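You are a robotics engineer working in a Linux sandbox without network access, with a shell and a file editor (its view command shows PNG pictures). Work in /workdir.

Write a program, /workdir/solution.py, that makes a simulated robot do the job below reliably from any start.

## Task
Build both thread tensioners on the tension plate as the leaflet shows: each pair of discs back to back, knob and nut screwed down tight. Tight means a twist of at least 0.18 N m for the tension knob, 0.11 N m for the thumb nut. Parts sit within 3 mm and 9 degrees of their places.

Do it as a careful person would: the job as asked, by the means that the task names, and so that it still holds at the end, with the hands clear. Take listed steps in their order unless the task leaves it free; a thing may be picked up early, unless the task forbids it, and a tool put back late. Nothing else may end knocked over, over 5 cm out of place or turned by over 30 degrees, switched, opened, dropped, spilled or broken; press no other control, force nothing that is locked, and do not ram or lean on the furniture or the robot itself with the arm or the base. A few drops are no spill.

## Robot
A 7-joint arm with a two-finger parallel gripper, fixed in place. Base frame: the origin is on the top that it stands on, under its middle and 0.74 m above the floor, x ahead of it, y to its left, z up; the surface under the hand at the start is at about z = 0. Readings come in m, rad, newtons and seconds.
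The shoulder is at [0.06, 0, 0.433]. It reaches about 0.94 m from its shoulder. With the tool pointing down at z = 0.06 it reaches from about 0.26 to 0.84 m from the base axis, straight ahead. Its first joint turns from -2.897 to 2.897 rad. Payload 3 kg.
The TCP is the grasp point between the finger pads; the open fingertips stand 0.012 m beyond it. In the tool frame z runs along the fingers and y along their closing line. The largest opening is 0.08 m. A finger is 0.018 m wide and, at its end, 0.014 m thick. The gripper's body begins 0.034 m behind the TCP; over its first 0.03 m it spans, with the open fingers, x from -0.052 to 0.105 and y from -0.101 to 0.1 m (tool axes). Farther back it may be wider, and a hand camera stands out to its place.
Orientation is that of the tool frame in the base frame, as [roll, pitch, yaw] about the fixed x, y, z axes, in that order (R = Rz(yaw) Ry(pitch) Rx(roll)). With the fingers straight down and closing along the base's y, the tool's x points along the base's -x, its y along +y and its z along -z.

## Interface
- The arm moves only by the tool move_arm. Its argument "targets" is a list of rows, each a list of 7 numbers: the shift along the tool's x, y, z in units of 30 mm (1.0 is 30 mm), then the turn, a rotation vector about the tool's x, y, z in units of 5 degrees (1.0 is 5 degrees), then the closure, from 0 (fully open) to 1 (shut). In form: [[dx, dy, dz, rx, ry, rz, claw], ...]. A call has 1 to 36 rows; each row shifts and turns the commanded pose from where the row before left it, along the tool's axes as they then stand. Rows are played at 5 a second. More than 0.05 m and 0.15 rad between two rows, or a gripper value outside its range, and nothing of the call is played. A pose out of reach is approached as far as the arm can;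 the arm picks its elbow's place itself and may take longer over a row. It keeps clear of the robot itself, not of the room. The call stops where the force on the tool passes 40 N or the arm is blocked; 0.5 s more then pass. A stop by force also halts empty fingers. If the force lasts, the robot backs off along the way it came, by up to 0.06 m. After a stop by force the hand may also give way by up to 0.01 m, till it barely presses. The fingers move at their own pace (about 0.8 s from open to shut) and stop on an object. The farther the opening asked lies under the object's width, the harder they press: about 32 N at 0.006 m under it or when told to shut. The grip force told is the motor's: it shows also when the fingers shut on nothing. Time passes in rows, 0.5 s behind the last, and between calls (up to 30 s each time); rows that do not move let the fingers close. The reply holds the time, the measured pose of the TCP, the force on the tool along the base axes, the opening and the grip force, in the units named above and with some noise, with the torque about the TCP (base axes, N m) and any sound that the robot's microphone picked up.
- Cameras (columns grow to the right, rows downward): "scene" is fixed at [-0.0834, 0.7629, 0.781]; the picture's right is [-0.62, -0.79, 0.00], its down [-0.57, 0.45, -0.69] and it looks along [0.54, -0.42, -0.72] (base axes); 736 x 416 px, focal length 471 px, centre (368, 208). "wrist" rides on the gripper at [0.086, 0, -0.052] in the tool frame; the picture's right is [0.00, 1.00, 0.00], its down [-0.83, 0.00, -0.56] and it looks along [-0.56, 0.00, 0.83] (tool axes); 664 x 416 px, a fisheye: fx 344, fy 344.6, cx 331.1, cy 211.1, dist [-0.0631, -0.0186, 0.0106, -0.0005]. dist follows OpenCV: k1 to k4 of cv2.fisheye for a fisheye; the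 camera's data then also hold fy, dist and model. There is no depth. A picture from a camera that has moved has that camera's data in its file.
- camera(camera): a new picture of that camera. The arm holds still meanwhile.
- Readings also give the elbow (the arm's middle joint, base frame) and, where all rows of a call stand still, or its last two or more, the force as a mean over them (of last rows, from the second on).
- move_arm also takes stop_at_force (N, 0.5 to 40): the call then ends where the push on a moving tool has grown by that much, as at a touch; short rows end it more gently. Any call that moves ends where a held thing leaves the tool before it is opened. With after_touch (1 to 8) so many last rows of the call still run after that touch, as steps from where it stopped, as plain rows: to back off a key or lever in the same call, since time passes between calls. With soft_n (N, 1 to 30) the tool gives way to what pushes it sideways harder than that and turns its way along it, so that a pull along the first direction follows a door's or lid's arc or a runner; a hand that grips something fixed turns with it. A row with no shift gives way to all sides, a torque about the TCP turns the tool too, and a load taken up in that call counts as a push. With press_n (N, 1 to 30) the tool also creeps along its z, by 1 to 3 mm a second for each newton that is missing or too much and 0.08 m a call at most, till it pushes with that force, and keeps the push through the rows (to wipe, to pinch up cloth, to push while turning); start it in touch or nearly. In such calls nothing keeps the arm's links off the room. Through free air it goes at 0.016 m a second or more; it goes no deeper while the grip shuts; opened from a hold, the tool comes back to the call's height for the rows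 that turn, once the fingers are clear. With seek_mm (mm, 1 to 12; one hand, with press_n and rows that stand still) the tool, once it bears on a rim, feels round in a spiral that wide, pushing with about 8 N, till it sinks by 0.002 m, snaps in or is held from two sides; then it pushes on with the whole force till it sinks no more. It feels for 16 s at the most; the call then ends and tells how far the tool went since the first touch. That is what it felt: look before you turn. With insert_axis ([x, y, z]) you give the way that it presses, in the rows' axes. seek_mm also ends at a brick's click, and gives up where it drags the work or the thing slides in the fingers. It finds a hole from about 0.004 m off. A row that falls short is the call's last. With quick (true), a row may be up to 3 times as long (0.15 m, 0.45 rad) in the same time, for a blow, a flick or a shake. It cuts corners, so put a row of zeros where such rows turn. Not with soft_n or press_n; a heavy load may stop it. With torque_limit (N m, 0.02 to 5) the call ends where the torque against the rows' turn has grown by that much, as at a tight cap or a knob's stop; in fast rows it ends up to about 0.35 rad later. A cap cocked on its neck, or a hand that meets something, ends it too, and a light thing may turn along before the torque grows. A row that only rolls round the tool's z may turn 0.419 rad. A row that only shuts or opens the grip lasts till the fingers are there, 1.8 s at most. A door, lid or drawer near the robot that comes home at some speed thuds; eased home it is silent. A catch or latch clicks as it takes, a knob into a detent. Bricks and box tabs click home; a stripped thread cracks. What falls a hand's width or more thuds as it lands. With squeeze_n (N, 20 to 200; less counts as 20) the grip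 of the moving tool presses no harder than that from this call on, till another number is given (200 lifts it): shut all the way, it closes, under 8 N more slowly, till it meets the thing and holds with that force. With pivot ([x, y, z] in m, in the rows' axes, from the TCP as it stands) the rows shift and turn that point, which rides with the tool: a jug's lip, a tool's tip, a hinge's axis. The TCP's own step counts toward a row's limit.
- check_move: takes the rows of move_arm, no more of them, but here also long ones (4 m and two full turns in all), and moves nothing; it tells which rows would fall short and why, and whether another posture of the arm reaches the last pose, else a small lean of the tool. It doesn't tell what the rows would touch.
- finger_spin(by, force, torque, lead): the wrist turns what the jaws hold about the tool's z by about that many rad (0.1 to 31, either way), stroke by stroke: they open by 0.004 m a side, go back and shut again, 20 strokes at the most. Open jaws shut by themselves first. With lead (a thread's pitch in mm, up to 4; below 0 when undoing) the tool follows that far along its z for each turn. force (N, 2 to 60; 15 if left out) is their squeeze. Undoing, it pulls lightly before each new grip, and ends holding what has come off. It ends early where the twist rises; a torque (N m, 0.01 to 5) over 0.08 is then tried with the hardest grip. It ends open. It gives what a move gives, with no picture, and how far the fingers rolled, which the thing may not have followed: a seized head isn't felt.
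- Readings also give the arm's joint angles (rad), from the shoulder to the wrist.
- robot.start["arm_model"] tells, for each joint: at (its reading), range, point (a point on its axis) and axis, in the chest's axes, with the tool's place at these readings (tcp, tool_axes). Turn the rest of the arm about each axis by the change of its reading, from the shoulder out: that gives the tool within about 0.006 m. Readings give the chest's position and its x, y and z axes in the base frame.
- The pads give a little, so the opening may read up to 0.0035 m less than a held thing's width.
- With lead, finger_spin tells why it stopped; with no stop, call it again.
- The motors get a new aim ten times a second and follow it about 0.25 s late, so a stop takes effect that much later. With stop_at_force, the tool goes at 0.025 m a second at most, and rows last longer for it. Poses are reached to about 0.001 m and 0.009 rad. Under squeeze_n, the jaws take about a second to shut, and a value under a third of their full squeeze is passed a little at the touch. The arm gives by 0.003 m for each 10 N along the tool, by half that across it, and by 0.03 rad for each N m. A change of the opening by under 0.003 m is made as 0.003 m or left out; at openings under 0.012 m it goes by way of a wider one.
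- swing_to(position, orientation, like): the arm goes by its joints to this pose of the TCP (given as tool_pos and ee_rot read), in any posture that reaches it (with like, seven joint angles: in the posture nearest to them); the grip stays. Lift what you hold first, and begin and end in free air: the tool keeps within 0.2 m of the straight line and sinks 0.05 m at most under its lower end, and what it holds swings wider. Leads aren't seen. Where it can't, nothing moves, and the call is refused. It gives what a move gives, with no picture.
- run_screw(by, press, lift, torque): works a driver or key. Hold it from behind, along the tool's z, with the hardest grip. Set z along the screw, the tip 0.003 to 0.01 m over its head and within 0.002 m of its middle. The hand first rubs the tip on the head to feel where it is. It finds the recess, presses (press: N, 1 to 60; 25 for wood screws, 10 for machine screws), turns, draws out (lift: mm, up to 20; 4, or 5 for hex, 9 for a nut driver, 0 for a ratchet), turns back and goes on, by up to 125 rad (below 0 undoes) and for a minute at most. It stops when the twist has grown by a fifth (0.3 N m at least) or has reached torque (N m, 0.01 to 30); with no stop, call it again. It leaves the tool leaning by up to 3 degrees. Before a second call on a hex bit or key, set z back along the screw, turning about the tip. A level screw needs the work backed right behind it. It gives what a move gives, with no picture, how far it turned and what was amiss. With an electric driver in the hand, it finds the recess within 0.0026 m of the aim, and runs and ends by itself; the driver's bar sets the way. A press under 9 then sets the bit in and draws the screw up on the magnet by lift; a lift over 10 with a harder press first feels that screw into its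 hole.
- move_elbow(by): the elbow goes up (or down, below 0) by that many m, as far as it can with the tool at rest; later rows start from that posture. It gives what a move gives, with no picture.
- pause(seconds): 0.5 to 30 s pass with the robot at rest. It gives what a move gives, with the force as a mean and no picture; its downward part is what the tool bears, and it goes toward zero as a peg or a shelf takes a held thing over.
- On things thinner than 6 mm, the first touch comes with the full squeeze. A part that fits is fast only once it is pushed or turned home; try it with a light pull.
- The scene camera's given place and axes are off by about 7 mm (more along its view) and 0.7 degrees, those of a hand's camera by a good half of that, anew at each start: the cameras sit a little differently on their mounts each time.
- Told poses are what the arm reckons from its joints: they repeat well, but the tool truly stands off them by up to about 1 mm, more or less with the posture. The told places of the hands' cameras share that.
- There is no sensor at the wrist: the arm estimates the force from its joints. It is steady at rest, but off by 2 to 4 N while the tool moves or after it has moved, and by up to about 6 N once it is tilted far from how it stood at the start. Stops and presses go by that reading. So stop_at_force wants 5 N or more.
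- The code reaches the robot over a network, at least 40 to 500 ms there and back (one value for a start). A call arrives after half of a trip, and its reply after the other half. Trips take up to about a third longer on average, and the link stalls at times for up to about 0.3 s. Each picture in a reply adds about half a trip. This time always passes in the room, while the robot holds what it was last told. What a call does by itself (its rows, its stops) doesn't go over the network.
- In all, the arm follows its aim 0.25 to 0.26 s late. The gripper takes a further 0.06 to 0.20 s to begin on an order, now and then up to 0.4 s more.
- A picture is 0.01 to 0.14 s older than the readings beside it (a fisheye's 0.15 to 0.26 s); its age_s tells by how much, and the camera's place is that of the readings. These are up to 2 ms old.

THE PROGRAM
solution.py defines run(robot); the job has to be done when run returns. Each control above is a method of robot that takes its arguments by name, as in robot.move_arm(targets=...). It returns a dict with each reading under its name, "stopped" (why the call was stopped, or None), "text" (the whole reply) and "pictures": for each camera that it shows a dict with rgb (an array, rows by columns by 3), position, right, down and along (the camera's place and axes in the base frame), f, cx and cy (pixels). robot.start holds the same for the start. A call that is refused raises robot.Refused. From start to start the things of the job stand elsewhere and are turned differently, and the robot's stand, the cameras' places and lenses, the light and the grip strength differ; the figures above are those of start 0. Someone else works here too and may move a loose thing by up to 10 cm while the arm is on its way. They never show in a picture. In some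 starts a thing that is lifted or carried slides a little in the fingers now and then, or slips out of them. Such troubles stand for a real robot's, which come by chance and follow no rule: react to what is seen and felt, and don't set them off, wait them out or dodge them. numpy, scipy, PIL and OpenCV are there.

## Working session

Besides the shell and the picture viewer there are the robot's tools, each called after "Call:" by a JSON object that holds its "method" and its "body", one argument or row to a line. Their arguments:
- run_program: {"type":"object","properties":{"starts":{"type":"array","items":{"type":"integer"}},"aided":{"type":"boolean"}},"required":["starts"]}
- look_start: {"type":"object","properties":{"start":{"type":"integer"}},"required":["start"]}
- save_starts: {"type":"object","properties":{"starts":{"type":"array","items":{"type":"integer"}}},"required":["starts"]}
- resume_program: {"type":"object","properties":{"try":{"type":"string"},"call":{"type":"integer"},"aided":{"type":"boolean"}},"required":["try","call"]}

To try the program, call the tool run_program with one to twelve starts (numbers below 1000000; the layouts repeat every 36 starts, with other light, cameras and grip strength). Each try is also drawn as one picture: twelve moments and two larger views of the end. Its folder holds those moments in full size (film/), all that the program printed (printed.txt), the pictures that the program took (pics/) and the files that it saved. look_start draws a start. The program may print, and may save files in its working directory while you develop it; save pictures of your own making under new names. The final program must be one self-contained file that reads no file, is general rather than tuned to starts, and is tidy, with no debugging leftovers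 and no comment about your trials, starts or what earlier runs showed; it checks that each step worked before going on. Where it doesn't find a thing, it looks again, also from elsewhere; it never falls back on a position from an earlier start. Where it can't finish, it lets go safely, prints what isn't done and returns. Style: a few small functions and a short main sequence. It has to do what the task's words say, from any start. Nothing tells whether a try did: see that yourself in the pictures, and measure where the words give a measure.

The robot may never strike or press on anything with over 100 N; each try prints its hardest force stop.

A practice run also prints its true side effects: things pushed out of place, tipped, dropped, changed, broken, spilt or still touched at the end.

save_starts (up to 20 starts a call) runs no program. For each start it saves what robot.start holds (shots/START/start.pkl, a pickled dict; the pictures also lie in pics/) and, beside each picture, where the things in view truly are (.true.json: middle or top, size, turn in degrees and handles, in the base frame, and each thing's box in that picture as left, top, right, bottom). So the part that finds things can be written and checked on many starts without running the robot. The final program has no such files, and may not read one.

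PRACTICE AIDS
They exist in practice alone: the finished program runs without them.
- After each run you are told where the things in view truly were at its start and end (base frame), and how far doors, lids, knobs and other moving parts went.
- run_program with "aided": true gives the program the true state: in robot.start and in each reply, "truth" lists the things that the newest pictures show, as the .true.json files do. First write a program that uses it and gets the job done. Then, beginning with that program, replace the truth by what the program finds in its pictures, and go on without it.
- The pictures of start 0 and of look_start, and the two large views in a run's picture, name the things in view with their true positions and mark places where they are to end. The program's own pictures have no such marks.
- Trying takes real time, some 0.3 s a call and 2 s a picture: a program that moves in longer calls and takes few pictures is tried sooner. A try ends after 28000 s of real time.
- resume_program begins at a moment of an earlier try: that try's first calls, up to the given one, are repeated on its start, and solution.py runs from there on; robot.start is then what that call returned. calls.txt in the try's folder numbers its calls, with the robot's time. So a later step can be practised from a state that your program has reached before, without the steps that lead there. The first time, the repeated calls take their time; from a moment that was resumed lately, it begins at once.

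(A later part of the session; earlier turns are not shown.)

```bash
cd /workdir && cat > dev/base.py <<'E'
import numpy as np, cv2, pickle, time
from scipy.spatial.transform import Rotation as Rot

def pose_of(r):
    return np.array(r['tool_pos'],float), Rot.from_euler('xyz',r['ee_rot']).as_matrix()
def down(yaw,pitch=0.0):
    """camera looks along heading yaw; pitch>0 raises the camera"""
    return Rot.from_euler('z',yaw).as_matrix()@Rot.from_euler('y',pitch).as_matrix()@np.diag([-1.,1,-1])
CAM=np.array([0.086,0,-0.052])
class A:
    def __init__(s,robot):
        s.r=robot; s.last=robot.start; s.claw=0 if s.last['width']>0.078 else 1; s.shots=[]
    @property
    def p(s): return pose_of(s.last)[0]
    @property
    def R(s): return pose_of(s.last)[1]
    def rows(s,p,R,claw=None,step=0.04,turn=0.12,n=None):
        claw=s.claw if claw is None else claw
        rv=Rot.from_matrix(s.R.T@R).as_rotvec()
        n=n or max(1,int(np.ceil(max(np.linalg.norm(p-s.p)/step,np.linalg.norm(rv)/turn))))
        out=[];Rc=s.R;d=(p-s.p)/n;dR=Rot.from_rotvec(rv/n).as_matrix()
        for i in range(n):
            out.append([*map(float,Rc.T@d/0.03),*map(float,np.degrees(rv/n)/5),float(claw)]);Rc=Rc@dR
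        s.claw=claw
        return out
    def play(s,rows,**k):
        for i in range(0,len(rows),36):
            s.last=s.r.move_arm(targets=rows[i:i+36],**k)
            if s.last['stopped']:
                print('STOP',s.last['stopped']); break
        return s.last
    def go(s,p,R=None,claw=None,step=0.04,n=None,fine=0,**k):
        R=s.R if R is None else R
        p=np.array(p,float)
        s.play(s.rows(p,R,claw,step,n=n),**k)
        for i in range(fine): s.play(s.rows(p,R))
        return s.last
    def grip(s,claw,**k):
        s.claw=claw; return s.play([[0,0,0,0,0,0,claw]]*2,**k)
    def swing(s,p,R,**k):
        s.last=s.r.swing_to(position=list(map(float,p)),orientation=list(map(float,Rot.from_matrix(R).as_euler('xyz'))),**k)
    def shot(s,name):
        r=s.r.camera(camera='wrist'); r['pose']=pose_of(s.last); r['q']=s.last['joint angles']; r['width']=s.last['width']; s.shots.append((name,r)); return r
    def save(s):
        pickle.dump(s.shots,open('shots.pkl','wb'))
E
cat dev/base.py > solution.py; cat >> solution.py <<'E'
def run(robot):
    a=A(robot)
    T=robot.start['truth']
    t0=time.time()
    P=np.array([0.56,0.18,0.14])
    a.go([0.5,0.15,0.3],down(0.3))
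    for i in range(5):
        r=a.go(P,down(0.3)); print('err',((a.p-P)*1e3).round(2),(Rot.from_matrix(down(0.3).T@a.R).as_rotvec()*1e3).round(1),r['force'])
    for i in range(4):
        a.last=robot.pause(seconds=0.5); print('pause',((a.p-P)*1e3).round(2),a.last['force'])
    for i in range(6):
        a.play([[0.2/30,0,0,0,0,0,0]]); print('step',(a.R.T@(a.p-P)*1e3).round(2))
    r=robot.check_move(targets=a.rows(np.array([0.8,0.5,0.03]),down(0.3))); print(r)
    r=robot.check_move(targets=a.rows(np.array([0.18,0.0,0.03]),down(0.))); print(r)
    r=robot.check_move(targets=a.rows(np.array([0.5,0.0,0.03]),down(0.))); print(r)
    for h in (-1.2,-0.45,0.3,1.05,1.8,2.55,3.3):
        a.go([*P[:2],0.14],down(h),fine=1); a.shot('plate')
    for c in ([0.535,0.15],[0.595,0.21]):
        for h in ((3.3,1.8,0.3,-1.2) if c[0]<.55 else (-1.2,.3,1.8,3.3)):
            a.go([*c,0.115],down(h),fine=1); a.shot('post')
    a.go([*P[:2],0.16],down(1.8));a.go([*P[:2],0.16],down(.3))
    for t in T:
        if t['name'] not in('small coil spring','thumb nut','tension knob','scale ring'): continue
        c=np.array(t['centre']); h0=np.arctan2(c[1],c[0]-.06)
        if c[1]<0.06: h0=np.radians(-39)-.75
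        a.go([*a.p[:2],0.15]); a.go([*c[:2],0.15],down(h0))
        for h,dz,dx in ((h0,0.016,0.),(h0+1.5,0.02,.02),(h0+1.5,0.04,.08)):
            if t['name']=='scale ring': dz+=.02
            r=a.go([*(c[:2]+dx*np.array([np.cos(h),np.sin(h)])),c[2]+dz],down(h),fine=1)
            a.shot(t['name'])
    a.go([*a.p[:2],0.15]);a.go([0.55,0.3,.15],down(.7))
    a.go([0.66,0.485,.15],down(.7));a.go([0.66,0.485,.04],down(.7),fine=1);a.shot('large coil spring')
    a.go([0.697,0.515,.035],down(.7,-.25),fine=1);a.shot('large coil spring')
    a.go([0.55,0.45,.15],down(.7))
    for c in (0,.5,.75,1):
        a.grip(c); a.shot('fingers'); print(a.last['width'],a.last['grasp_force'])
    a.save(); print(time.time()-t0)
E
```

```text
(no output)
```

Call:
{"method": "run_program", "body": {
  "starts": [2],
  "aided": true
}}

```text
start 2: the program ran to its end; ended at 141 s after 128 calls; force stops 0; side effects: none; picture: runs/006_start2/film.png
truly, at the start (base frame, m): felt washer middle [0.372, -0.058, 0.021], turned -138.0 degrees; large tension disc middle [0.475, 0.034, 0.017], turned -138.0 degrees; large tension disc middle [0.693, 0.302, 0.021], turned -145.0 degrees; pressure collar middle [0.377, 0.04, 0.023], turned -138.0 degrees; large coil spring middle [0.697, 0.515, 0.008], turned -108.0 degrees; scale ring middle [0.446, -0.055, 0.006], turned -98.0 degrees; small tension disc middle [0.789, 0.285, 0.017], turned -145.0 degrees; small tension disc middle [0.428, 0.086, 0.021], turned -138.0 degrees; small coil spring middle [0.544, 0.402, 0.012], turned 140.0 degrees; tension knob middle [0.315, 0.129, 0.011], turned -39.0 degrees; thumb nut middle [0.433, 0.362, 0.009], turned 58.0 degrees; leaflet middle [0.649, -0.075, 0.133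], turned -129.0 degrees; peg board middle [0.4, 0.014, 0.012], turned -138.0 degrees
truly, at the end (base frame, m): felt washer middle [0.372, -0.058, 0.021], turned -138.0 degrees; large tension disc middle [0.693, 0.302, 0.021], turned -145.0 degrees; pressure collar middle [0.377, 0.04, 0.023], turned -138.0 degrees; large coil spring middle [0.755, 0.516, 0.008], turned -110.0 degrees; scale ring middle [0.446, -0.055, 0.006], turned -98.0 degrees; small tension disc middle [0.789, 0.285, 0.017], turned -145.0 degrees; small coil spring middle [0.544, 0.402, 0.012], turned 140.0 degrees; thumb nut middle [0.433, 0.362, 0.009], turned 58.0 degrees; peg board middle [0.769, 0.314, 0.012], turned -145.0 degrees
}, {'name': 'leaflet', 'centre': [0.649, -0.075, 0.133], 'size': [0.42, 0.193, 0.265], 'yaw': -129.0, 'tilt': 0, 'foot_top_z': [0.0, 0.265]}, {'name': 'peg board', 'centre': [0.769, 0.314, 0.012], 'size': [0.2, 0.13, 0.024], 'yaw': -145.0, 'tilt': 0, 'foot_top_z': [0.0, 0.024]}], 'pictures': {}}
{'stopped': None, 'text': 'every row is in reach', 'every row is in reach': '', 'truth': [{'name': 'felt washer', 'centre': [0.372, -0.058, 0.021], 'size': [0.021, 0.02, 0.005], 'yaw': -138.0, 'tilt': 0, 'foot_top_z': [0.018, 0.023]}, {'name': 'large tension disc', 'centre': [0.475, 0.034, 0.017], 'size': [0.036, 0.036, 0.006], 'yaw': -138.0, 'tilt': 180, 'foot_top_z': [0.014, 0.02]}, {'name': 'large tension disc', 'centre': [0.693, 0.302, 0.021], 'size': [0.036, 0.036, 0.006], 'yaw': -145.0, 'tilt': 0, 'foot_top_z': [0.018, 0.024]}, {'name': 'pressure collar', 'centre': [0.377, 0.04, 0.023], 'size': [0.021, 0.02, 0.01], 'yaw': -138.0, 'tilt': 0, 'foot_top_z': [0.018, 0.028]}, {'name': 'large coil spring', 'centre': [0.697, 0.515, 0.008], 'size': [0.014, 0.014, 0.015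], 'yaw': -108.0, 'tilt': 0, 'foot_top_z': [0.0, 0.015]}, {'name': 'scale ring', 'centre': [0.446, -0.055, 0.006], 'size': [0.034, 0.032, 0.012], 'yaw': -98.0, 'tilt': 0, 'foot_top_z': [0.0, 0.012]}, {'name': 'small tension disc', 'centre': [0.789, 0.285, 0.017], 'size': [0.026, 0.026, 0.006], 'yaw': -145.0, 'tilt': 180, 'foot_top_z': [0.014, 0.02]}, {'name': 'small tension disc', 'centre': [0.428, 0.086, 0.021], 'size': [0.026, 0.026, 0.006], 'yaw': -138.0, 'tilt': 0, 'foot_top_z': [0.018, 0.024]}, {'name': 'small coil spring', 'centre': [0.544, 0.402, 0.012], 'size': [0.011, 0.011, 0.024], 'yaw': 140.0, 'tilt': 0, 'foot_top_z': [0.0, 0.024]}, {'name': 'tension knob', 'centre': [0.315, 0.129, 0.011], 'size': [0.031, 0.031, 0.022], 'yaw': -39.0, 'tilt': 0, 'foot_top_z': [0.0, 0.022]}, {'name': 'thumb nut', 'centre': [0.433, 0.362, 0.009], 'size': [0.025, 0.025, 0.018], 'yaw': 58.0, 'tilt': 0, 'foot_top_z': [0.0, 0.018]}, {'name': 'peg board', 'centre': [0.4, 0.014, 0.012], 'size': [0.2, 0.13, 0.024], 'yaw': -138.0, 'tilt': 0, 'foot_top_z': [0.0, 0.024]}, {'name': 'leaflet', 'centre': [0.649, -0.075, 0.133], 'size': [0.42, 0.193, 0.265], 'yaw': -129.0, 'tilt': 0, 'foot_top_z': [0.0, 0.265]}, {'name': 'peg board', 'centre': [0.769, 0.314, 0.012], 'size': [0.2, 0.13, 0.024], 'yaw': -145.0, 'tilt': 0, 'foot_top_z': [0.0, 0.024]}], 'pictures': {}}
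0.0801 0.1
0.0399 0.0
0.0201 0.0
0.0 30.8
169.25544214248657
```

```bash
cd /workdir; cut -c1-900 runs/006_start2/printed.txt
```

```text
err [-0.4  0.3 -0.3] [-1.6  2.   0.4] [-0.1, -0.2, -0.8]
err [ 0.5 -0.1 -0.4] [-1.6 -2.   1.4] [0.5, -0.7, -0.6]
err [-0.4 -0.2 -0.1] [-1.6 -2.   1.4] [0.6, -0.6, 0.6]
err [-0.3 -0.3 -0.1] [6.6 2.  1.4] [0.1, -1.1, 1.0]
err [0.7 0.8 0.9] [-1.6 -2.  -0.6] [0.1, -2.0, 0.2]
pause [0.7 0.6 0.8] [0.1, -2.0, 0.2]
pause [0.8 0.6 0.8] [0.1, -2.0, 0.2]
pause [0.8 0.6 0.8] [0.2, -2.0, 0.2]
pause [0.8 0.6 0.8] [0.1, -2.0, 0.2]
step [-0.94  0.34 -0.8 ]
step [-0.07 -0.12 -0.9 ]
step [-0.06  0.19 -0.6 ]
step [-0.06  0.19 -0.6 ]
step [-0.06  0.19 -0.6 ]
step [-0.06  0.19 -0.6 ]
{'stopped': None, 'text': 'would fall short: row 9, 10, 11 (row 9: the arm is stretched; short by 0.039 m and 0.0 rad; no clear posture reaches the last pose from here)', 'would fall short': 'row 9, 10, 11 (row 9: the arm is stretched; short by 0.039 m and 0.0 rad; no clear posture reaches the last pose from here)', 'truth': [{'name': 'felt washer', 'centre': [0.372, -0.058, 0.021], 'size': [0.021, 0.02, 0.005], 'yaw': -138.0, 'tilt': 0, 'foot_top_z': [0.018, 0.023]}, {'name': 'large tension disc', 'centre': [0.475, 0.034, 0.017], 'size': [0.036, 0.036, 0.006], 'yaw': -138.0, 'tilt': 180, 'foot_top_z': [0.014, 0.02]}, {'name': 'large tension disc', 'centre': [0.693, 0.302, 0.021], 'size': [0.036, 0.036, 0.006], 'yaw': -145.0, 'tilt': 0, 'foot_top_z': [0.018, 0.024]}, {'name': 'pressure collar', 'centre': [0.377, 0.04, 0.023], 'size': [0.021, 0.02, 0.01], 'yaw': -138.0, 'tilt': 0, 'foot_t
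{'stopped': None, 'text': "would fall short: row 9, 10, 11 (row 9: the arm would meet the robot's body; short by 0.025 m and 0.017 rad; no clear posture reaches the last pose from here)", 'would fall short': "row 9, 10, 11 (row 9: the arm would meet the robot's body; short by 0.025 m and 0.017 rad; no clear posture reaches the last pose from here)", 'truth': [{'name': 'felt washer', 'centre': [0.372, -0.058, 0.021], 'size': [0.021, 0.02, 0.005], 'yaw': -138.0, 'tilt': 0, 'foot_top_z': [0.018, 0.023]}, {'name': 'large tension disc', 'centre': [0.475, 0.034, 0.017], 'size': [0.036, 0.036, 0.006], 'yaw': -138.0, 'tilt': 180, 'foot_top_z': [0.014, 0.02]}, {'name': 'large tension disc', 'centre': [0.693, 0.302, 0.021], 'size': [0.036, 0.036, 0.006], 'yaw': -145.0, 'tilt': 0, 'foot_top_z': [0.018, 0.024]}, {'name': 'pressure collar', 'centre': [0.377, 0.04, 0.023], 'size': [0.021, 0.02, 0.01],
{'stopped': None, 'text': 'every row is in reach', 'every row is in reach': '', 'truth': [{'name': 'felt washer', 'centre': [0.372, -0.058, 0.021], 'size': [0.021, 0.02, 0.005], 'yaw': -138.0, 'tilt': 0, 'foot_top_z': [0.018, 0.023]}, {'name': 'large tension disc', 'centre': [0.475, 0.034, 0.017], 'size': [0.036, 0.036, 0.006], 'yaw': -138.0, 'tilt': 180, 'foot_top_z': [0.014, 0.02]}, {'name': 'large tension disc', 'centre': [0.693, 0.302, 0.021], 'size': [0.036, 0.036, 0.006], 'yaw': -145.0, 'tilt': 0, 'foot_top_z': [0.018, 0.024]}, {'name': 'pressure collar', 'centre': [0.377, 0.04, 0.023], 'size': [0.021, 0.02, 0.01], 'yaw': -138.0, 'tilt': 0, 'foot_top_z': [0.018, 0.028]}, {'name': 'large coil spring', 'centre': [0.697, 0.515, 0.008], 'size': [0.014, 0.014, 0.015], 'yaw': -108.0, 'tilt': 0, 'foot_top_z': [0.0, 0.015]}, {'name': 'scale ring', 'centre': [0.446, -0.055, 0.006], 'size':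 
0.0801 0.1
0.0399 0.0
0.0201 0.0
0.0 30.8
169.25544214248657
```

```bash
cd /workdir && cat > dev/cam.py <<'E'
import pickle,cv2,numpy as np
from scipy.spatial.transform import Rotation as Rot
class V:
    def __init__(s,r,cal=np.zeros(6)):
        p=r['pictures']['wrist']; s.p=p; s.rgb=p['rgb']; s.r=r
        s.R0=np.c_[p['right'],p['down'],p['along']]; u,_,v=np.linalg.svd(s.R0); s.R0=u@v; s.o0=np.array(p['position']); s.set(cal)
    def set(s,cal):
        s.o=s.o0+s.R0@cal[:3]; s.R=s.R0@Rot.from_rotvec(cal[3:6]).as_matrix(); return s
    def proj(s,X):
        c=(np.asarray(X)-s.o)@s.R; r=np.hypot(c[...,0],c[...,1])+1e-12; t=np.arctan2(r,c[...,2]); k=s.p['dist']; t2=t*t
        d=t*(1+t2*(k[0]+t2*(k[1]+t2*(k[2]+t2*k[3]))))/r
        return np.stack([s.p['cx']+s.p['f']*d*c[...,0],s.p['cy']+s.p['fy']*d*c[...,1]],-1)
    def ray(s,uv):
        uv=np.asarray(uv,float); x=(uv[...,0]-s.p['cx'])/s.p['f']; y=(uv[...,1]-s.p['cy'])/s.p['fy']; d=np.hypot(x,y)+1e-12; t=d.copy(); k=s.p['dist']
        for i in range(10):
            t2=t*t; t=d/(1+t2*(k[0]+t2*(k[1]+t2*(k[2]+t2*k[3]))))
        return np.stack([np.sin(t)*x/d,np.sin(t)*y/d,np.cos(t)],-1)@s.R.T
    def onz(s,uv,z):
        d=s.ray(uv); return s.o+d*((z-s.o[2])/d[...,2])[...,None]
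def crop(v,X,w=80,h=80,k=4,gamma=.7,draw=None):
    c=v.proj(X).round().astype(int)
    im=cv2.copyMakeBorder(v.rgb[:,:,::-1],300,300,300,300,0)[c[1]+300-h:c[1]+300+h,c[0]+300-w:c[0]+300+w]
    im=(255*(im/255.)**gamma).astype(np.uint8)
    im=cv2.resize(im,None,fx=k,fy=k,interpolation=cv2.INTER_CUBIC)
    if draw is not None:
        for q in (v.proj(draw)-c+[w,h]+.5)*k-.5: cv2.circle(im,tuple(int(a) for a in q.round()),0 if k<4 else 1,(0,255,0),-1)
    return np.ascontiguousarray(im[::-1,::-1])
def grid(ims,n,path='v/a.png'):
    ims=list(ims)
    while len(ims)%n: ims.append(ims[0]*0)
    cv2.imwrite(path,np.vstack([np.hstack(ims[i:i+n]) for i in range(0,len(ims),n)]))
E
cat > dev/t1.py <<'E'
from cam import *
S=pickle.load(open('runs/006_start2/shots.pkl','rb'))
ims=[]
for n,r in S:
    t=[t for t in r['truth'] if t['name']==n]
    if t: ims.append(crop(V(r),t[0]['centre'],70,60,3)); print(n,t[0]['centre'])
grid(ims,4)
E
python3 dev/t1.py
```

```text
scale ring [0.446, -0.055, 0.006]
scale ring [0.446, -0.055, 0.006]
scale ring [0.446, -0.055, 0.006]
small coil spring [0.544, 0.402, 0.012]
small coil spring [0.544, 0.402, 0.012]
small coil spring [0.544, 0.402, 0.012]
tension knob [0.315, 0.129, 0.011]
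tension knob [0.315, 0.129, 0.011]
tension knob [0.315, 0.129, 0.011]
thumb nut [0.433, 0.362, 0.009]
thumb nut [0.433, 0.362, 0.009]
thumb nut [0.433, 0.362, 0.009]
large coil spring [0.755, 0.516, 0.008]
large coil spring [0.755, 0.516, 0.008]
```

View /workdir/v/a.png

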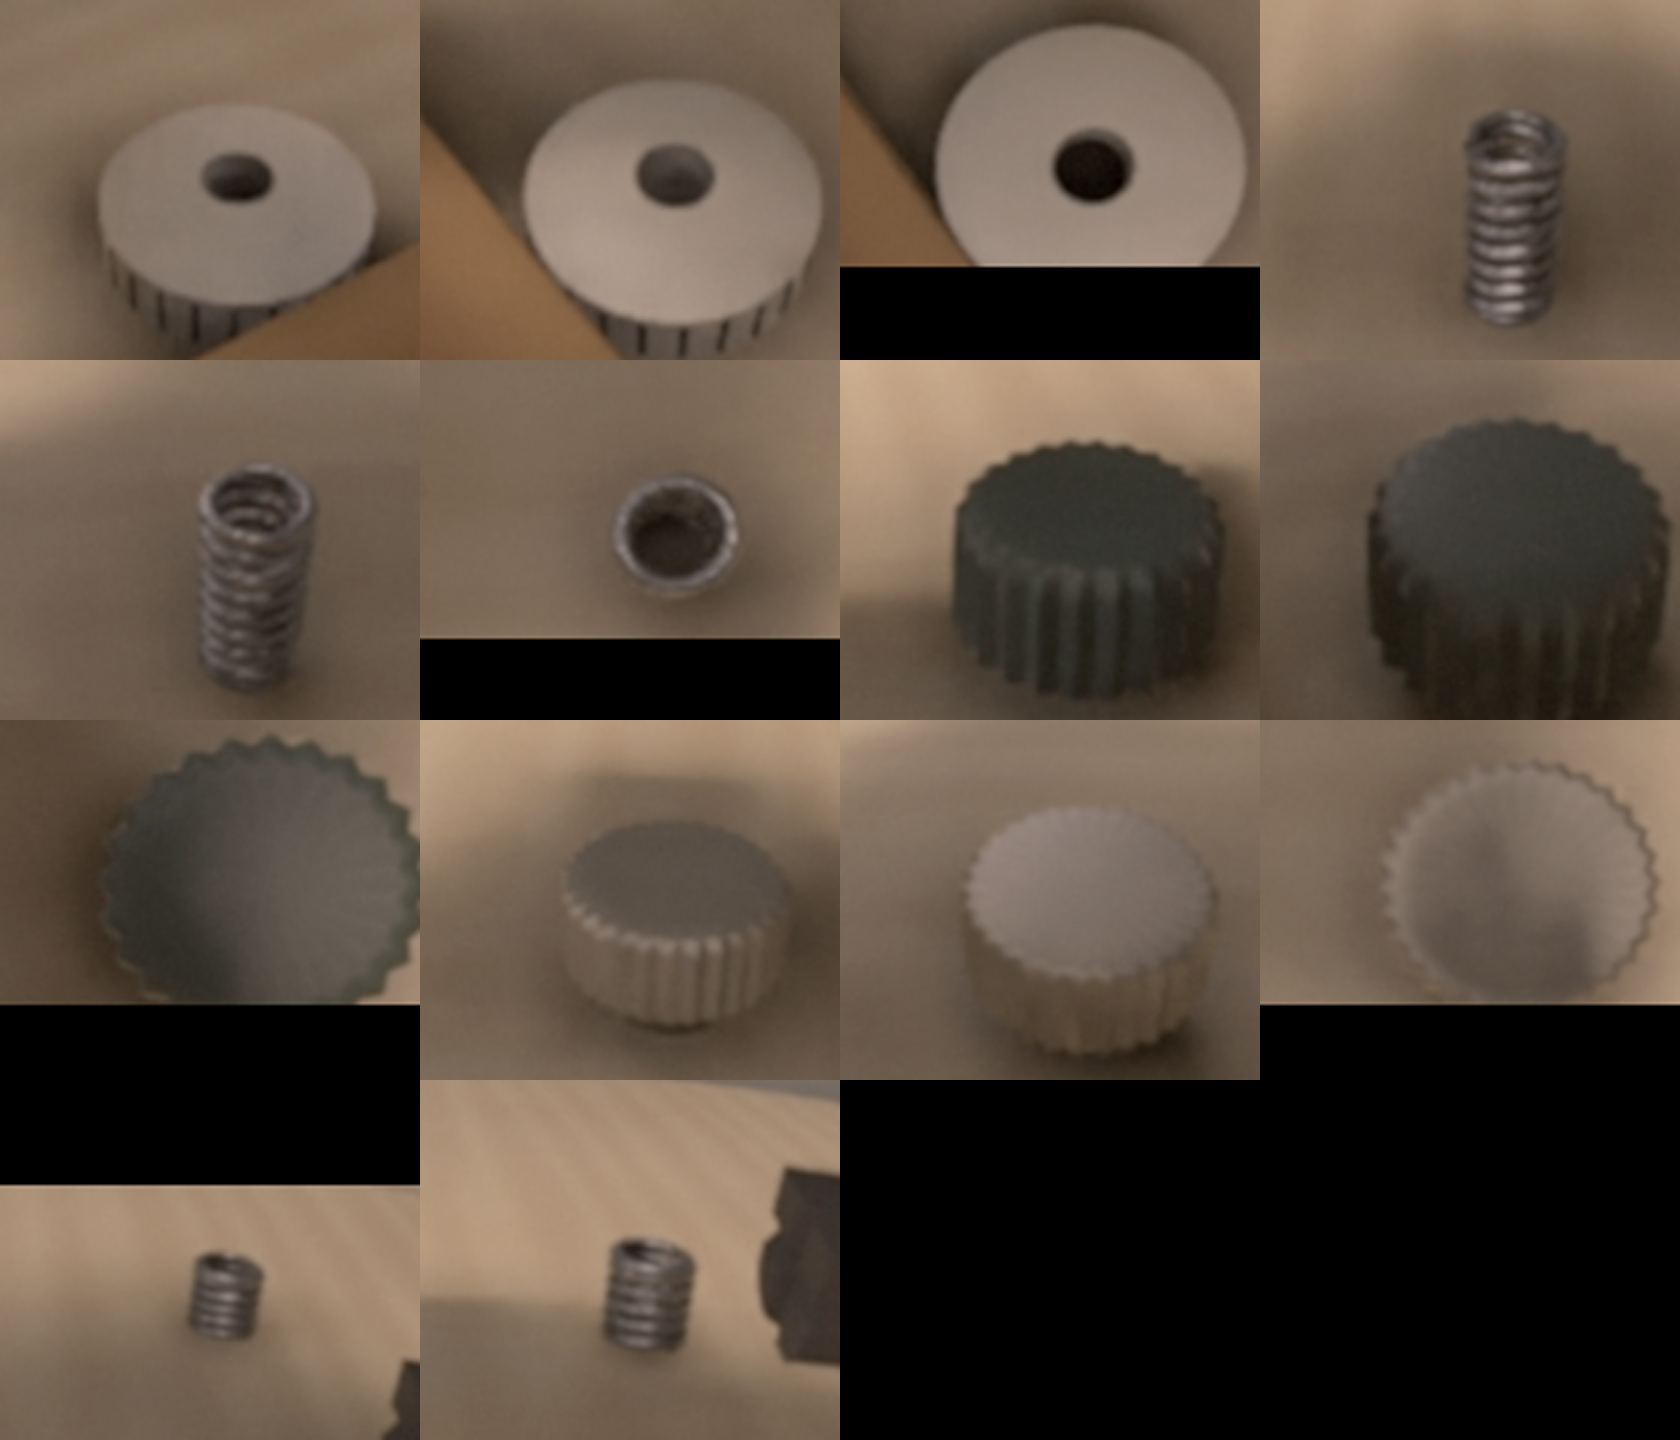

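```bash
cd /workdir && cat > dev/t1.py <<'E'
from cam import *
S=pickle.load(open('runs/006_start2/shots.pkl','rb'))
P=[r for n,r in S if n=='post']; F=[r for n,r in S if n=='fingers']
g=lambda r:(255*(r['pictures']['wrist']['rgb'][:,:,::-1]/255.)**.7).astype(np.uint8)
ims=[cv2.resize(g(P[i])[190:350,260:420],None,fx=2.5,fy=2.5,interpolation=cv2.INTER_CUBIC) for i in (0,2,4,6)]
f=[cv2.resize(g(F[i])[280:416,170:490],None,fx=2.5,fy=2.5,interpolation=cv2.INTER_CUBIC) for i in range(4)]
cv2.imwrite('v/a.png',np.vstack([np.hstack(ims),np.hstack(f[:2]),np.hstack(f[2:])]))
for n,r in S[:15]:
  p=r['pictures']['wrist']; P,R=r['pose']
  print(n,(R.T@(p['position']-P)*1e3).round(1),(R.T@p['along']).round(4),(R.T@p['right']).round(4),r['q'])
for s in range(0,36,5):
  r=pickle.load(open(f'shots/{s}/start.pkl','rb'));p=r['pictures']['wrist']; P=r['tool_pos'];R=Rot.from_euler('xyz',r['ee_rot']).as_matrix()
  print(s,(R.T@(p['position']-P)*1e3).round(1),(R.T@p['along']).round(4),(R.T@p['right']).round(4))
E
python3 dev/t1.py
```

```text
plate [ 85.7  -0.  -52.1] [-5.614e-01 -2.000e-04  8.275e-01] [0.0017 1.     0.0014] [0.576, 0.504, -0.201, 2.26, 0.255, 0.394, 1.365]
plate [ 85.6  -0.5 -51.8] [-5.612e-01  3.000e-04  8.277e-01] [1.3e-03 1.0e+00 6.0e-04] [0.415, 0.499, -0.061, 2.255, 0.075, 0.396, 0.745]
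plate [ 86.4  -0.5 -52.1] [-5.623e-01  8.000e-04  8.269e-01] [ 7.e-04  1.e+00 -5.e-04] [0.255, 0.499, 0.08, 2.258, -0.106, 0.387, 0.127]
plate [ 87.   -0.6 -51.8] [-0.5622  0.0013  0.8269] [ 6.000e-04  9.999e-01 -1.000e-03] [0.087, 0.508, 0.225, 2.26, -0.286, 0.393, -0.503]
plate [ 87.3   0.  -51.7] [-5.640e-01  5.000e-04  8.257e-01] [-0.000e+00  9.999e-01 -7.000e-04] [-0.075, 0.538, 0.37, 2.244, -0.449, 0.426, -1.134]
plate [ 87.4   0.4 -52. ] [-0.5641  0.0009  0.8258] [ 5.0000e-04  1.0001e+00 -9.0000e-04] [-0.218, 0.579, 0.503, 2.227, -0.62, 0.471, -1.775]
plate [ 86.4   1.1 -52.1] [-0.5628 -0.      0.8266] [7.e-04 1.e+00 6.e-04] [-0.358, 0.63, 0.634, 2.213, -0.759, 0.527, -2.429]
post [ 86.6  -0.1 -52. ] [-0.5635  0.0029  0.8261] [ 0.0034  1.0001 -0.0011] [-0.37, 0.628, 0.564, 2.295, -0.841, 0.431, -2.4]
post [ 87.    0.2 -52. ] [-5.631e-01  5.000e-04  8.264e-01] [-1.e-04  1.e+00 -6.e-04] [-0.061, 0.543, 0.295, 2.332, -0.517, 0.326, -1.114]
post [ 86.3  -0.9 -51.8] [-0.562   0.0015  0.8271] [ 2.3000e-03  1.0001e+00 -2.0000e-04] [0.246, 0.508, 0.049, 2.354, -0.073, 0.284, 0.061]
post [ 85.6  -0.1 -51.6] [-5.624e-01  1.000e-04  8.269e-01] [1.2e-03 1.0e+00 6.0e-04] [0.588, 0.529, -0.225, 2.34, 0.368, 0.305, 1.241]
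post [ 85.7  -0.2 -51.7] [-5.625e-01  4.000e-04  8.269e-01] [1.3e-03 1.0e+00 3.0e-04] [0.635, 0.654, -0.234, 2.077, 0.34, 0.44, 1.339]
post [ 86.2  -1.  -51.9] [-0.5628  0.0018  0.8266] [ 0.0015  1.     -0.0012] [0.319, 0.635, 0.049, 2.084, -0.061, 0.424, 0.112]
post [ 87.3  -0.2 -51.9] [-5.624e-01  8.000e-04  8.269e-01] [-1.0e-04  1.0e+00 -1.1e-03] [0.021, 0.674, 0.319, 2.065, -0.457, 0.468, -1.107]
post [ 86.1   0.7 -51.9] [-5.633e-01  6.000e-04  8.262e-01] [ 1.e-04  1.e+00 -6.e-04] [-0.255, 0.773, 0.592, 2.03, -0.775, 0.579, -2.419]
0 [ 86.4   0.5 -52.1] [-5.612e-01  1.000e-04  8.277e-01] [6.e-04 1.e+00 2.e-04]
5 [ 86.9  -0.8 -51.9] [-0.5626  0.001   0.8268] [ 9.e-04  1.e+00 -6.e-04]
10 [ 86.4  -0.7 -51.7] [-0.5624  0.0021  0.8269] [ 0.0023  1.     -0.0011]
15 [ 86.1   0.7 -51.6] [-0.5628 -0.0013  0.8266] [-4.0e-04  1.0e+00  1.1e-03]
20 [ 85.8  -0.1 -51.8] [-5.629e-01  5.000e-04  8.266e-01] [ 7.e-04  1.e+00 -2.e-04]
25 [ 86.3   0.4 -51.7] [-5.627e-01  1.000e-04  8.266e-01] [ 2.e-04  1.e+00 -0.e+00]
30 [ 86.6  -0.2 -52. ] [-0.5624 -0.0018  0.8269] [-1.7e-03  1.0e+00  9.0e-04]
35 [ 86.9   0.6 -52. ] [-0.5606 -0.0015  0.8281] [0.0014 1.     0.0027]
```

View /workdir/v/a.png

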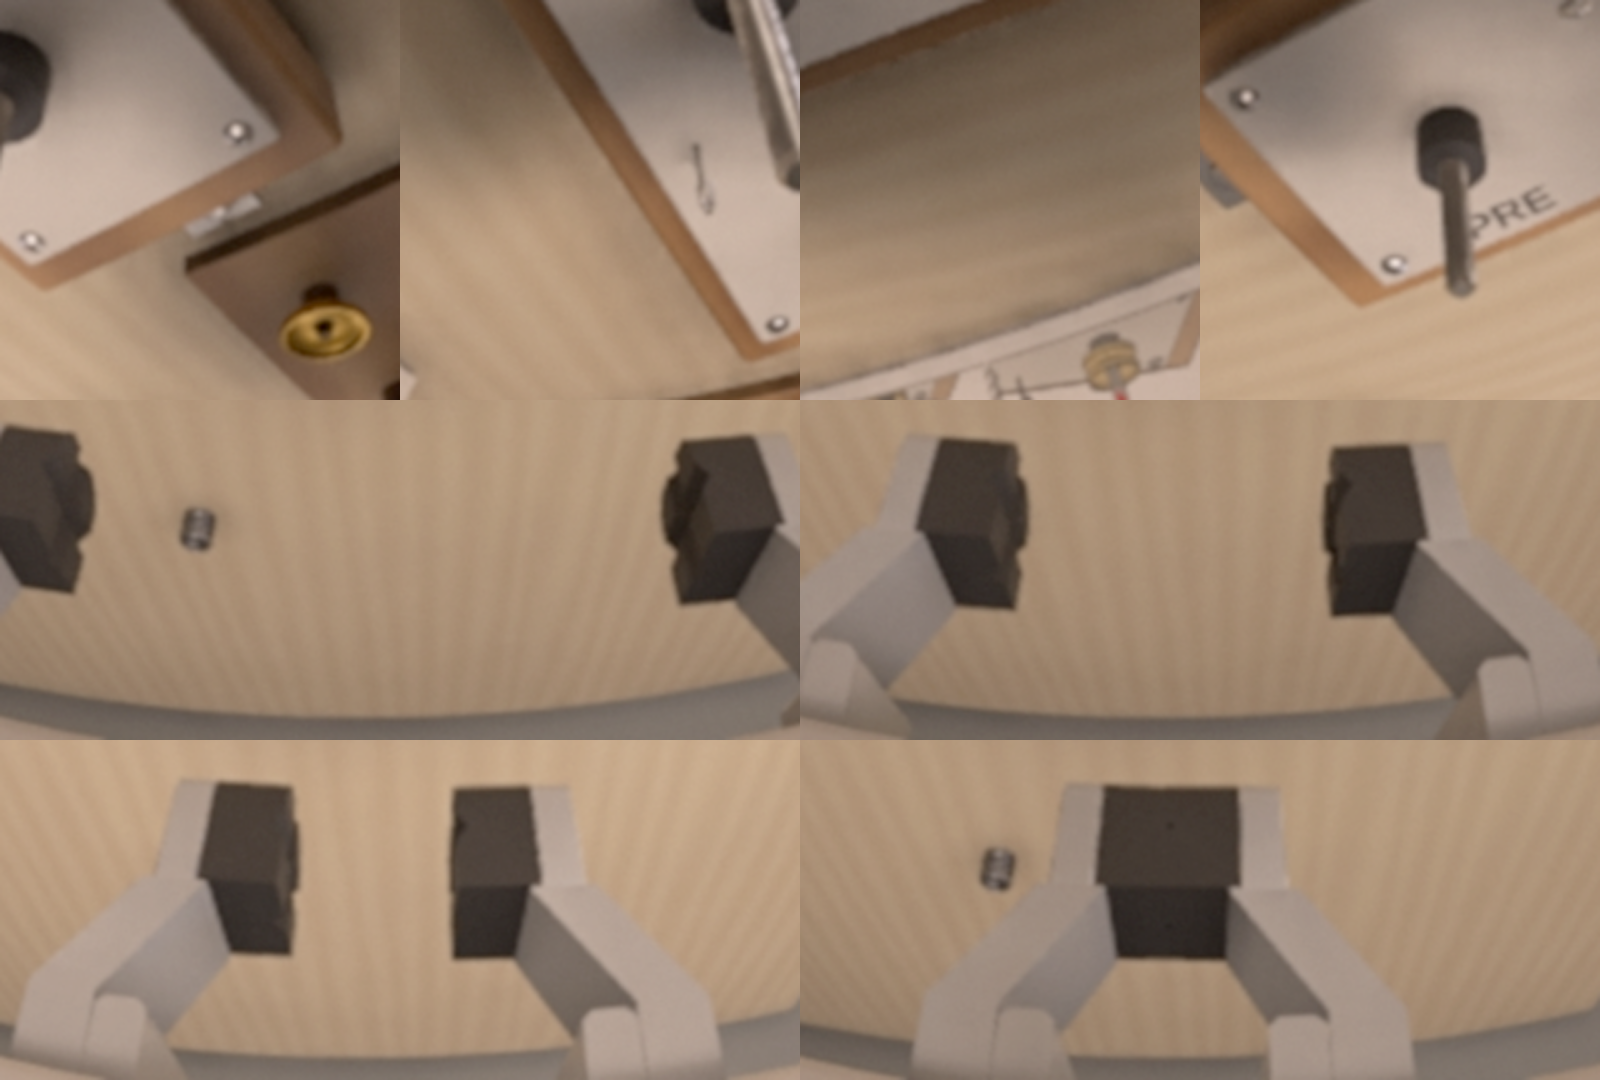

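```bash
cd /workdir && cat >> dev/cam.py <<'E'
def ortho(v,c,z,yaw=0,w=.11,h=.07,res=.0004):
    x,y=np.meshgrid(np.arange(-w,w,res),np.arange(h,-h,-res)); cs,sn=np.cos(yaw),np.sin(yaw)
    uv=v.proj(np.stack([c[0]+cs*x-sn*y,c[1]+sn*x+cs*y,x*0+z],-1)).astype(np.float32)
    return cv2.remap(v.rgb,uv[...,0],uv[...,1],cv2.INTER_CUBIC)
E
cat > dev/ba.py <<'E'
from cam import *
from scipy.optimize import least_squares
S=pickle.load(open('runs/006_start2/shots.pkl','rb'))
Vs=[V(r) for n,r in S if n in('plate','post')]
c=(0.572,0.172);yaw=np.radians(-133);z=.026
O=[ortho(v,c,z,yaw) for v in Vs]
grid([o[:,:,::-1] for o in O[0:7:2]+[O[8],O[13]]],3)
E
python3 dev/ba.py
```

```text
(no output)
```

View /workdir/v/a.png

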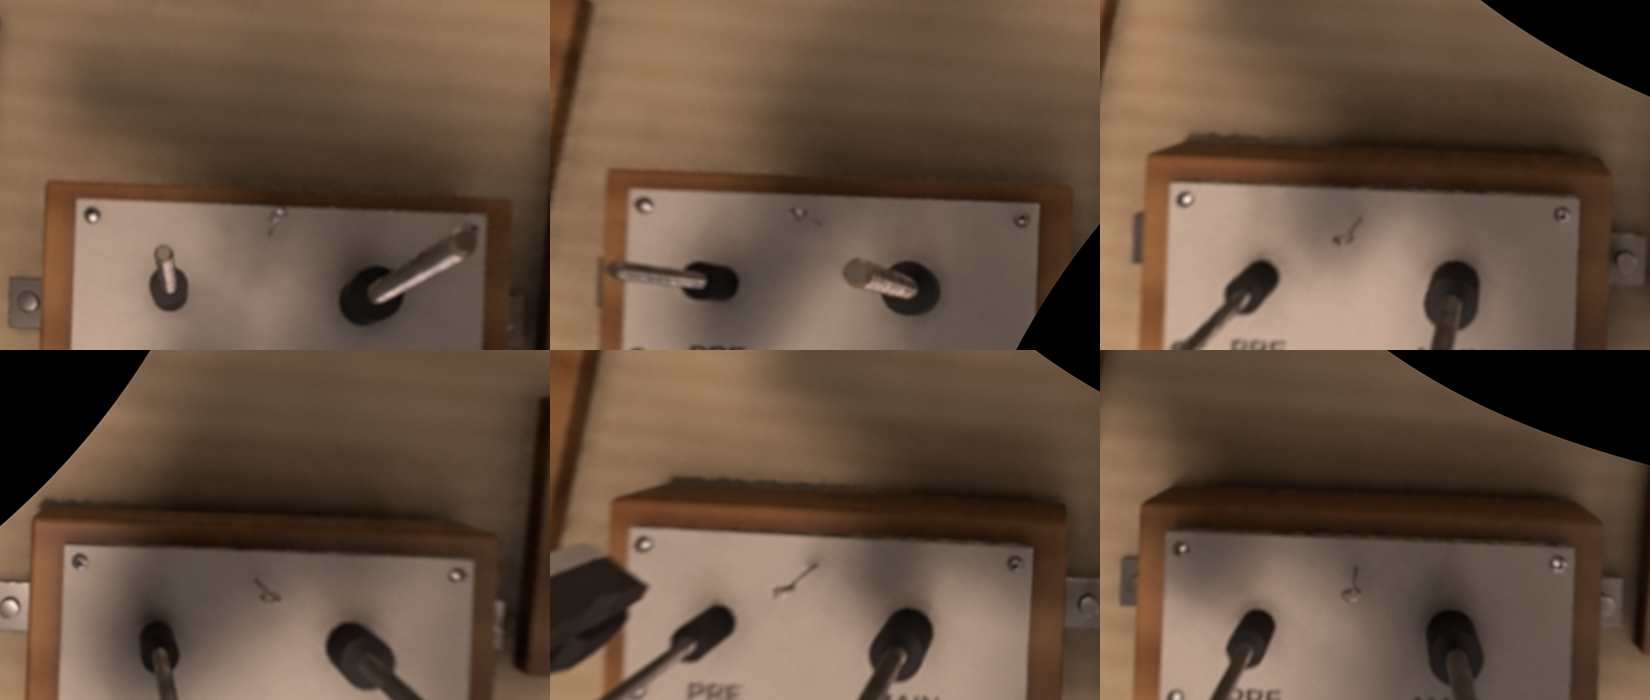

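```bash
cd /workdir && cat >> dev/cam.py <<'E'
def find_edges(v,P,Q,reach):
    """P contour points, Q points a little along the contour"""
    uv=v.proj(P); t=v.proj(Q)-uv; t/=np.linalg.norm(t,axis=1)[:,None]+1e-12; n=np.c_[-t[:,1],t[:,0]]
    if not hasattr(v,'f32'): v.f32=cv2.GaussianBlur(v.rgb.astype(np.float32),(0,0),.7)
    s=np.arange(-reach-1,reach+1.01,.5)
    prof=0
    for k in(-1.5,0,1.5):
        g=(uv[:,None]+k*t[:,None]+n[:,None]*s[None,:,None]).astype(np.float32)
        prof=prof+cv2.remap(v.f32,g[...,0],g[...,1],cv2.INTER_CUBIC,borderMode=cv2.BORDER_REPLICATE)/3
    G=np.linalg.norm(prof[:,2:]-prof[:,:-2],axis=2); s=s[1:-1]
    i=G[:,1:-1].argmax(1)+1; j=np.arange(len(i)); a,b,c=G[j,i-1],G[j,i],G[j,i+1]
    off=s[i]+.25*np.clip((c-a)/np.maximum(2*b-a-c,1e-6),-1,1)
    ok=(b>=a)&(b>=c)&(uv[:,0]>10)&(uv[:,0]<654)&(uv[:,1]>6)&(uv[:,1]<405)&(np.hypot(*(uv-[331,211]).T)<335)
    ok&=~((uv[:,1]>285)&(abs(uv[:,0]-331)>90))
    return uv+n*off[:,None],n,np.minimum(b/10,1)*ok
def ring(c,r,a): return np.c_[c[0]+r*np.cos(a),c[1]+r*np.sin(a),c[2]+0*a]
def cyl(v,c,r,z0,z1,parts='sbt',n=12):
    d=v.o[:2]-c; a0=np.arctan2(d[1],d[0]); da=np.arccos(min(r/np.linalg.norm(d),.999)); P=[];Q=[]
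    if 's' in parts:
        for sg in(-1,1):
            z=np.linspace(z0,z1,n+2)[1:-1]; p=ring([*c,0],r,np.full(n,a0+sg*da)); p[:,2]=z; P.append(p);Q.append(p+[0,0,1e-4])
    if 'b' in parts:
        a=a0+np.linspace(-da,da,n); P.append(ring([*c,z0],r,a));Q.append(ring([*c,z0],r,a+.01))
    if 't' in parts:
        a=a0+np.linspace(da,2*np.pi-da,n); P.append(ring([*c,z1],r,a));Q.append(ring([*c,z1],r,a+.01))
    if 'u' in parts:
        a=a0+np.r_[np.linspace(da,2.4,n//2),-np.linspace(da,2.4,n//2)]; P.append(ring([*c,z1],r,a));Q.append(ring([*c,z1],r,a+.01))
    return np.vstack(P),np.vstack(Q)
E
cat > dev/ba.py <<'E'
from cam import *
import sys
from scipy.optimize import least_squares
np.set_printoptions(suppress=True,linewidth=160)
S=pickle.load(open('runs/006_start2/shots.pkl','rb'))
for mode in('tool','cam'):
  Vs=[V(r) for n,r in S if n in('plate','post')]
  if mode=='tool':
    for v in Vs:
        P,R=v.r['pose']; v.o0=P+R@[.0864,0,-.0519]; v.R0=R@np.array([[0,1,0],[-.8267,0,-.5626],[-.5626,0,.8267]]).T
  def model(v,x,stage):
    c=x[6:9];ex=np.array([np.cos(x[9]),np.sin(x[9]),0]);ey=np.array([-ex[1],ex[0],0]);P=[];Q=[]
    for sg in(-1,1):
        p=c+np.linspace(-.95,.95,30)[:,None]*x[10]*ex+sg*x[11]*ey;P.append(p);Q.append(p+1e-4*ex)
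        p=c+np.linspace(-.9,.9,15)[:,None]*x[11]*ey+sg*x[10]*ex;P.append(p);Q.append(p+1e-4*ey)
    if stage:
      for k in(12,18):
        b=(c+x[k]*ex+x[k+1]*ey)[:2]
        p,q=cyl(v,b,x[k+2],c[2],c[2]+x[k+3],'sbu');P.append(p);Q.append(q)
        p,q=cyl(v,b,x[k+4],c[2]+x[k+3],c[2]+x[k+5],'st');P.append(p);Q.append(q)
    return np.vstack(P),np.vstack(Q)
  yaw=np.radians(-133); c=np.array([.572,.172])-.044*np.array([-np.sin(yaw),np.cos(yaw)])
  x=np.r_[np.zeros(6),c,.028,np.radians(-135.5),.08,.038, .038,0,.01,.012,.004,.06, -.042,0,.0065,.012,.003,.05]
  for reach,stage in((14,0),(8,0),(4,0),(8,1),(8,1),(6,1),(4,1),(3,1),(2,1),(2,1)):
    E=[find_edges(v.set(x[:6]),*model(v,x,stage),reach) for v in Vs]
    def res(x): return np.concatenate([((v.set(x[:6]).proj(model(v,x,stage)[0])-e[0])*e[1]).sum(1)*e[2] for v,e in zip(Vs,E)])
    o=least_squares(res,x,loss='cauchy',f_scale=reach/4,x_scale=1e-3,max_nfev=15);x=o.x
  r=o.fun[o.fun!=0];print(mode,np.median(abs(r)),r.std(),(x*1e3).round(2))
  # per view shift
  for v,e in zip(Vs,E):
    def res(d):
        y=x.copy();y[6:9]+=d; return ((v.set(x[:6]).proj(model(v,y,1)[0])-e[0])*e[1]).sum(1)*e[2]
    print((least_squares(res,np.zeros(3),loss='cauchy',f_scale=.5,x_scale=1e-3).x*1e3).round(2),end='')
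  print()
np.save('v/x.npy',x)
ex=np.array([np.cos(x[9]),np.sin(x[9]),0])
grid([crop(v,x[6:9]+x[k]*ex+[0,0,.04],55,75,4,draw=model(v,x,1)[0]) for v,k in((Vs[9],12),(Vs[8],12),(Vs[11],18),(Vs[14],18))],4)
E
python3 dev/ba.py
```

```text
tool 0.36192660257992876 0.6692855404076241 [    3.71    -1.06    -1.2     -4.25    -1.67    -7.94   537.77   205.27    21.24 -2353.7     84.9     38.      34.96     0.      10.21    12.29     3.82
    62.08   -45.03     0.06     7.21    12.5      2.82    45.05]
[ 0.09 -0.22  0.08][-0.09 -0.06  0.1 ][-0.01  0.26 -0.31][0.09 0.61 0.33][ 0.16 -0.3   0.04][0.38 0.11 0.27][-0.16  0.15 -0.26][-0.38  0.16 -0.39][ 0.56 -0.99  0.13][ 0.12 -0.97  0.25][-0.15  0.05  0.31][ 0.06 -0.01 -0.03][-0.17  0.16 -0.08][ 0.09 -0.17  0.22][ 0.22 -0.26  0.12]
cam 0.34865104742449815 0.6983644145949747 [    3.99    -1.42    -0.39    -2.97    -3.85    -5.49   537.84   204.68    20.19 -2356.29    84.92    38.04    34.89     0.09    10.2     12.44     3.85
    62.23   -45.05     0.16     7.22    12.56     2.85    45.01]
[ 0.01 -0.04  0.23][ 0.01 -0.08 -0.11][-0.06  0.5  -0.12][0.03 0.48 0.15][ 0.21 -0.31  0.04][ 0.68 -0.12  0.6 ][-0.03 -0.15 -0.05][-0.42  0.42 -0.2 ][ 0.51 -1.06  0.36][ 0.22 -1.03 -0.01][-0.1  -0.04  0.05][-0.01 -0.03 -0.19][0.04 0.21 0.03][ 0.24 -0.26  0.22][-0.3  -0.22  0.15]
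```

View /workdir/v/a.png

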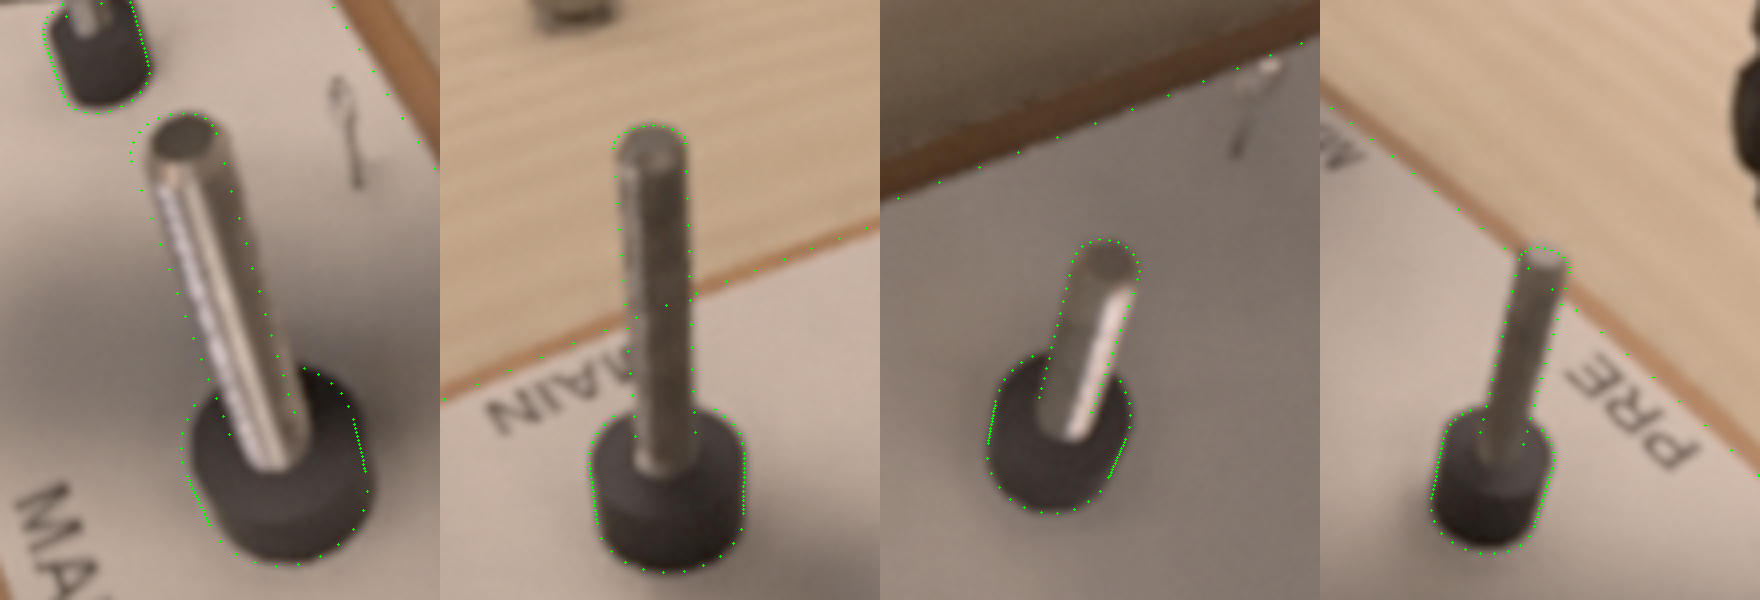

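```bash
cd /workdir && cat dev/base.py > solution.py; cat >> solution.py <<'E'
def run(robot):
    np.set_printoptions(suppress=True,linewidth=160)
    a=A(robot); rng=np.random.default_rng(0)
    P=np.array([0.538,0.205,0.12]); R=down(.4)
    a.go([0.5,0.15,0.3],R); a.go(P,R)
    Z=[0,0,0,0,0,0,0]
    log=[]
    def row(d,w=(0,0,0)): return [*map(float,np.array(d)/.03),*map(float,np.degrees(w)/5),0]
    cum=np.zeros(3)
    for mode in ('direct','slow','dither','dither_rot','down'):
        E=[]
        for i in range(10):
            tgt=rng.uniform(-.004,.004,3); d=tgt-cum; cum=tgt
            if mode=='direct': rows=[row(d)]
            if mode=='slow': rows=[row(d/8)]*8
            if mode=='down': rows=[row(d-[0,0,.01])]+[row([0,0,.0025])]*4
            if mode.startswith('dither'):
                k=np.arange(10); amp=np.r_[(1-k/10)*(-1.)**k,0]; st=np.diff(np.r_[0,amp])
                rows=[row(d)]+[row(s*np.array([.002,.002,0]),s*np.array([.006,.006,.006])*(mode!='dither')) for s in st]
            a.play(rows); p0=a.p
            if mode=='direct' and i<4: a.shot('early')
            a.play([Z]*2); 
            if mode=='direct': a.shot('late')
            E.append(np.r_[R.T@(a.p-P)-cum,Rot.from_matrix(R.T@a.R).as_rotvec(),a.p-p0]*1e3)
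        E=np.array(E); print(mode,'mean',E.mean(0).round(2),'sd',E.std(0).round(2))
    for h in (-1.2,-0.45,0.3,1.05,1.8,2.55,3.3,2.55,1.8,1.05,.3):
        a.go(P,down(h)); a.play([Z]*2); a.shot('orbit')
    a.save()
E
```

```text
(no output)
```

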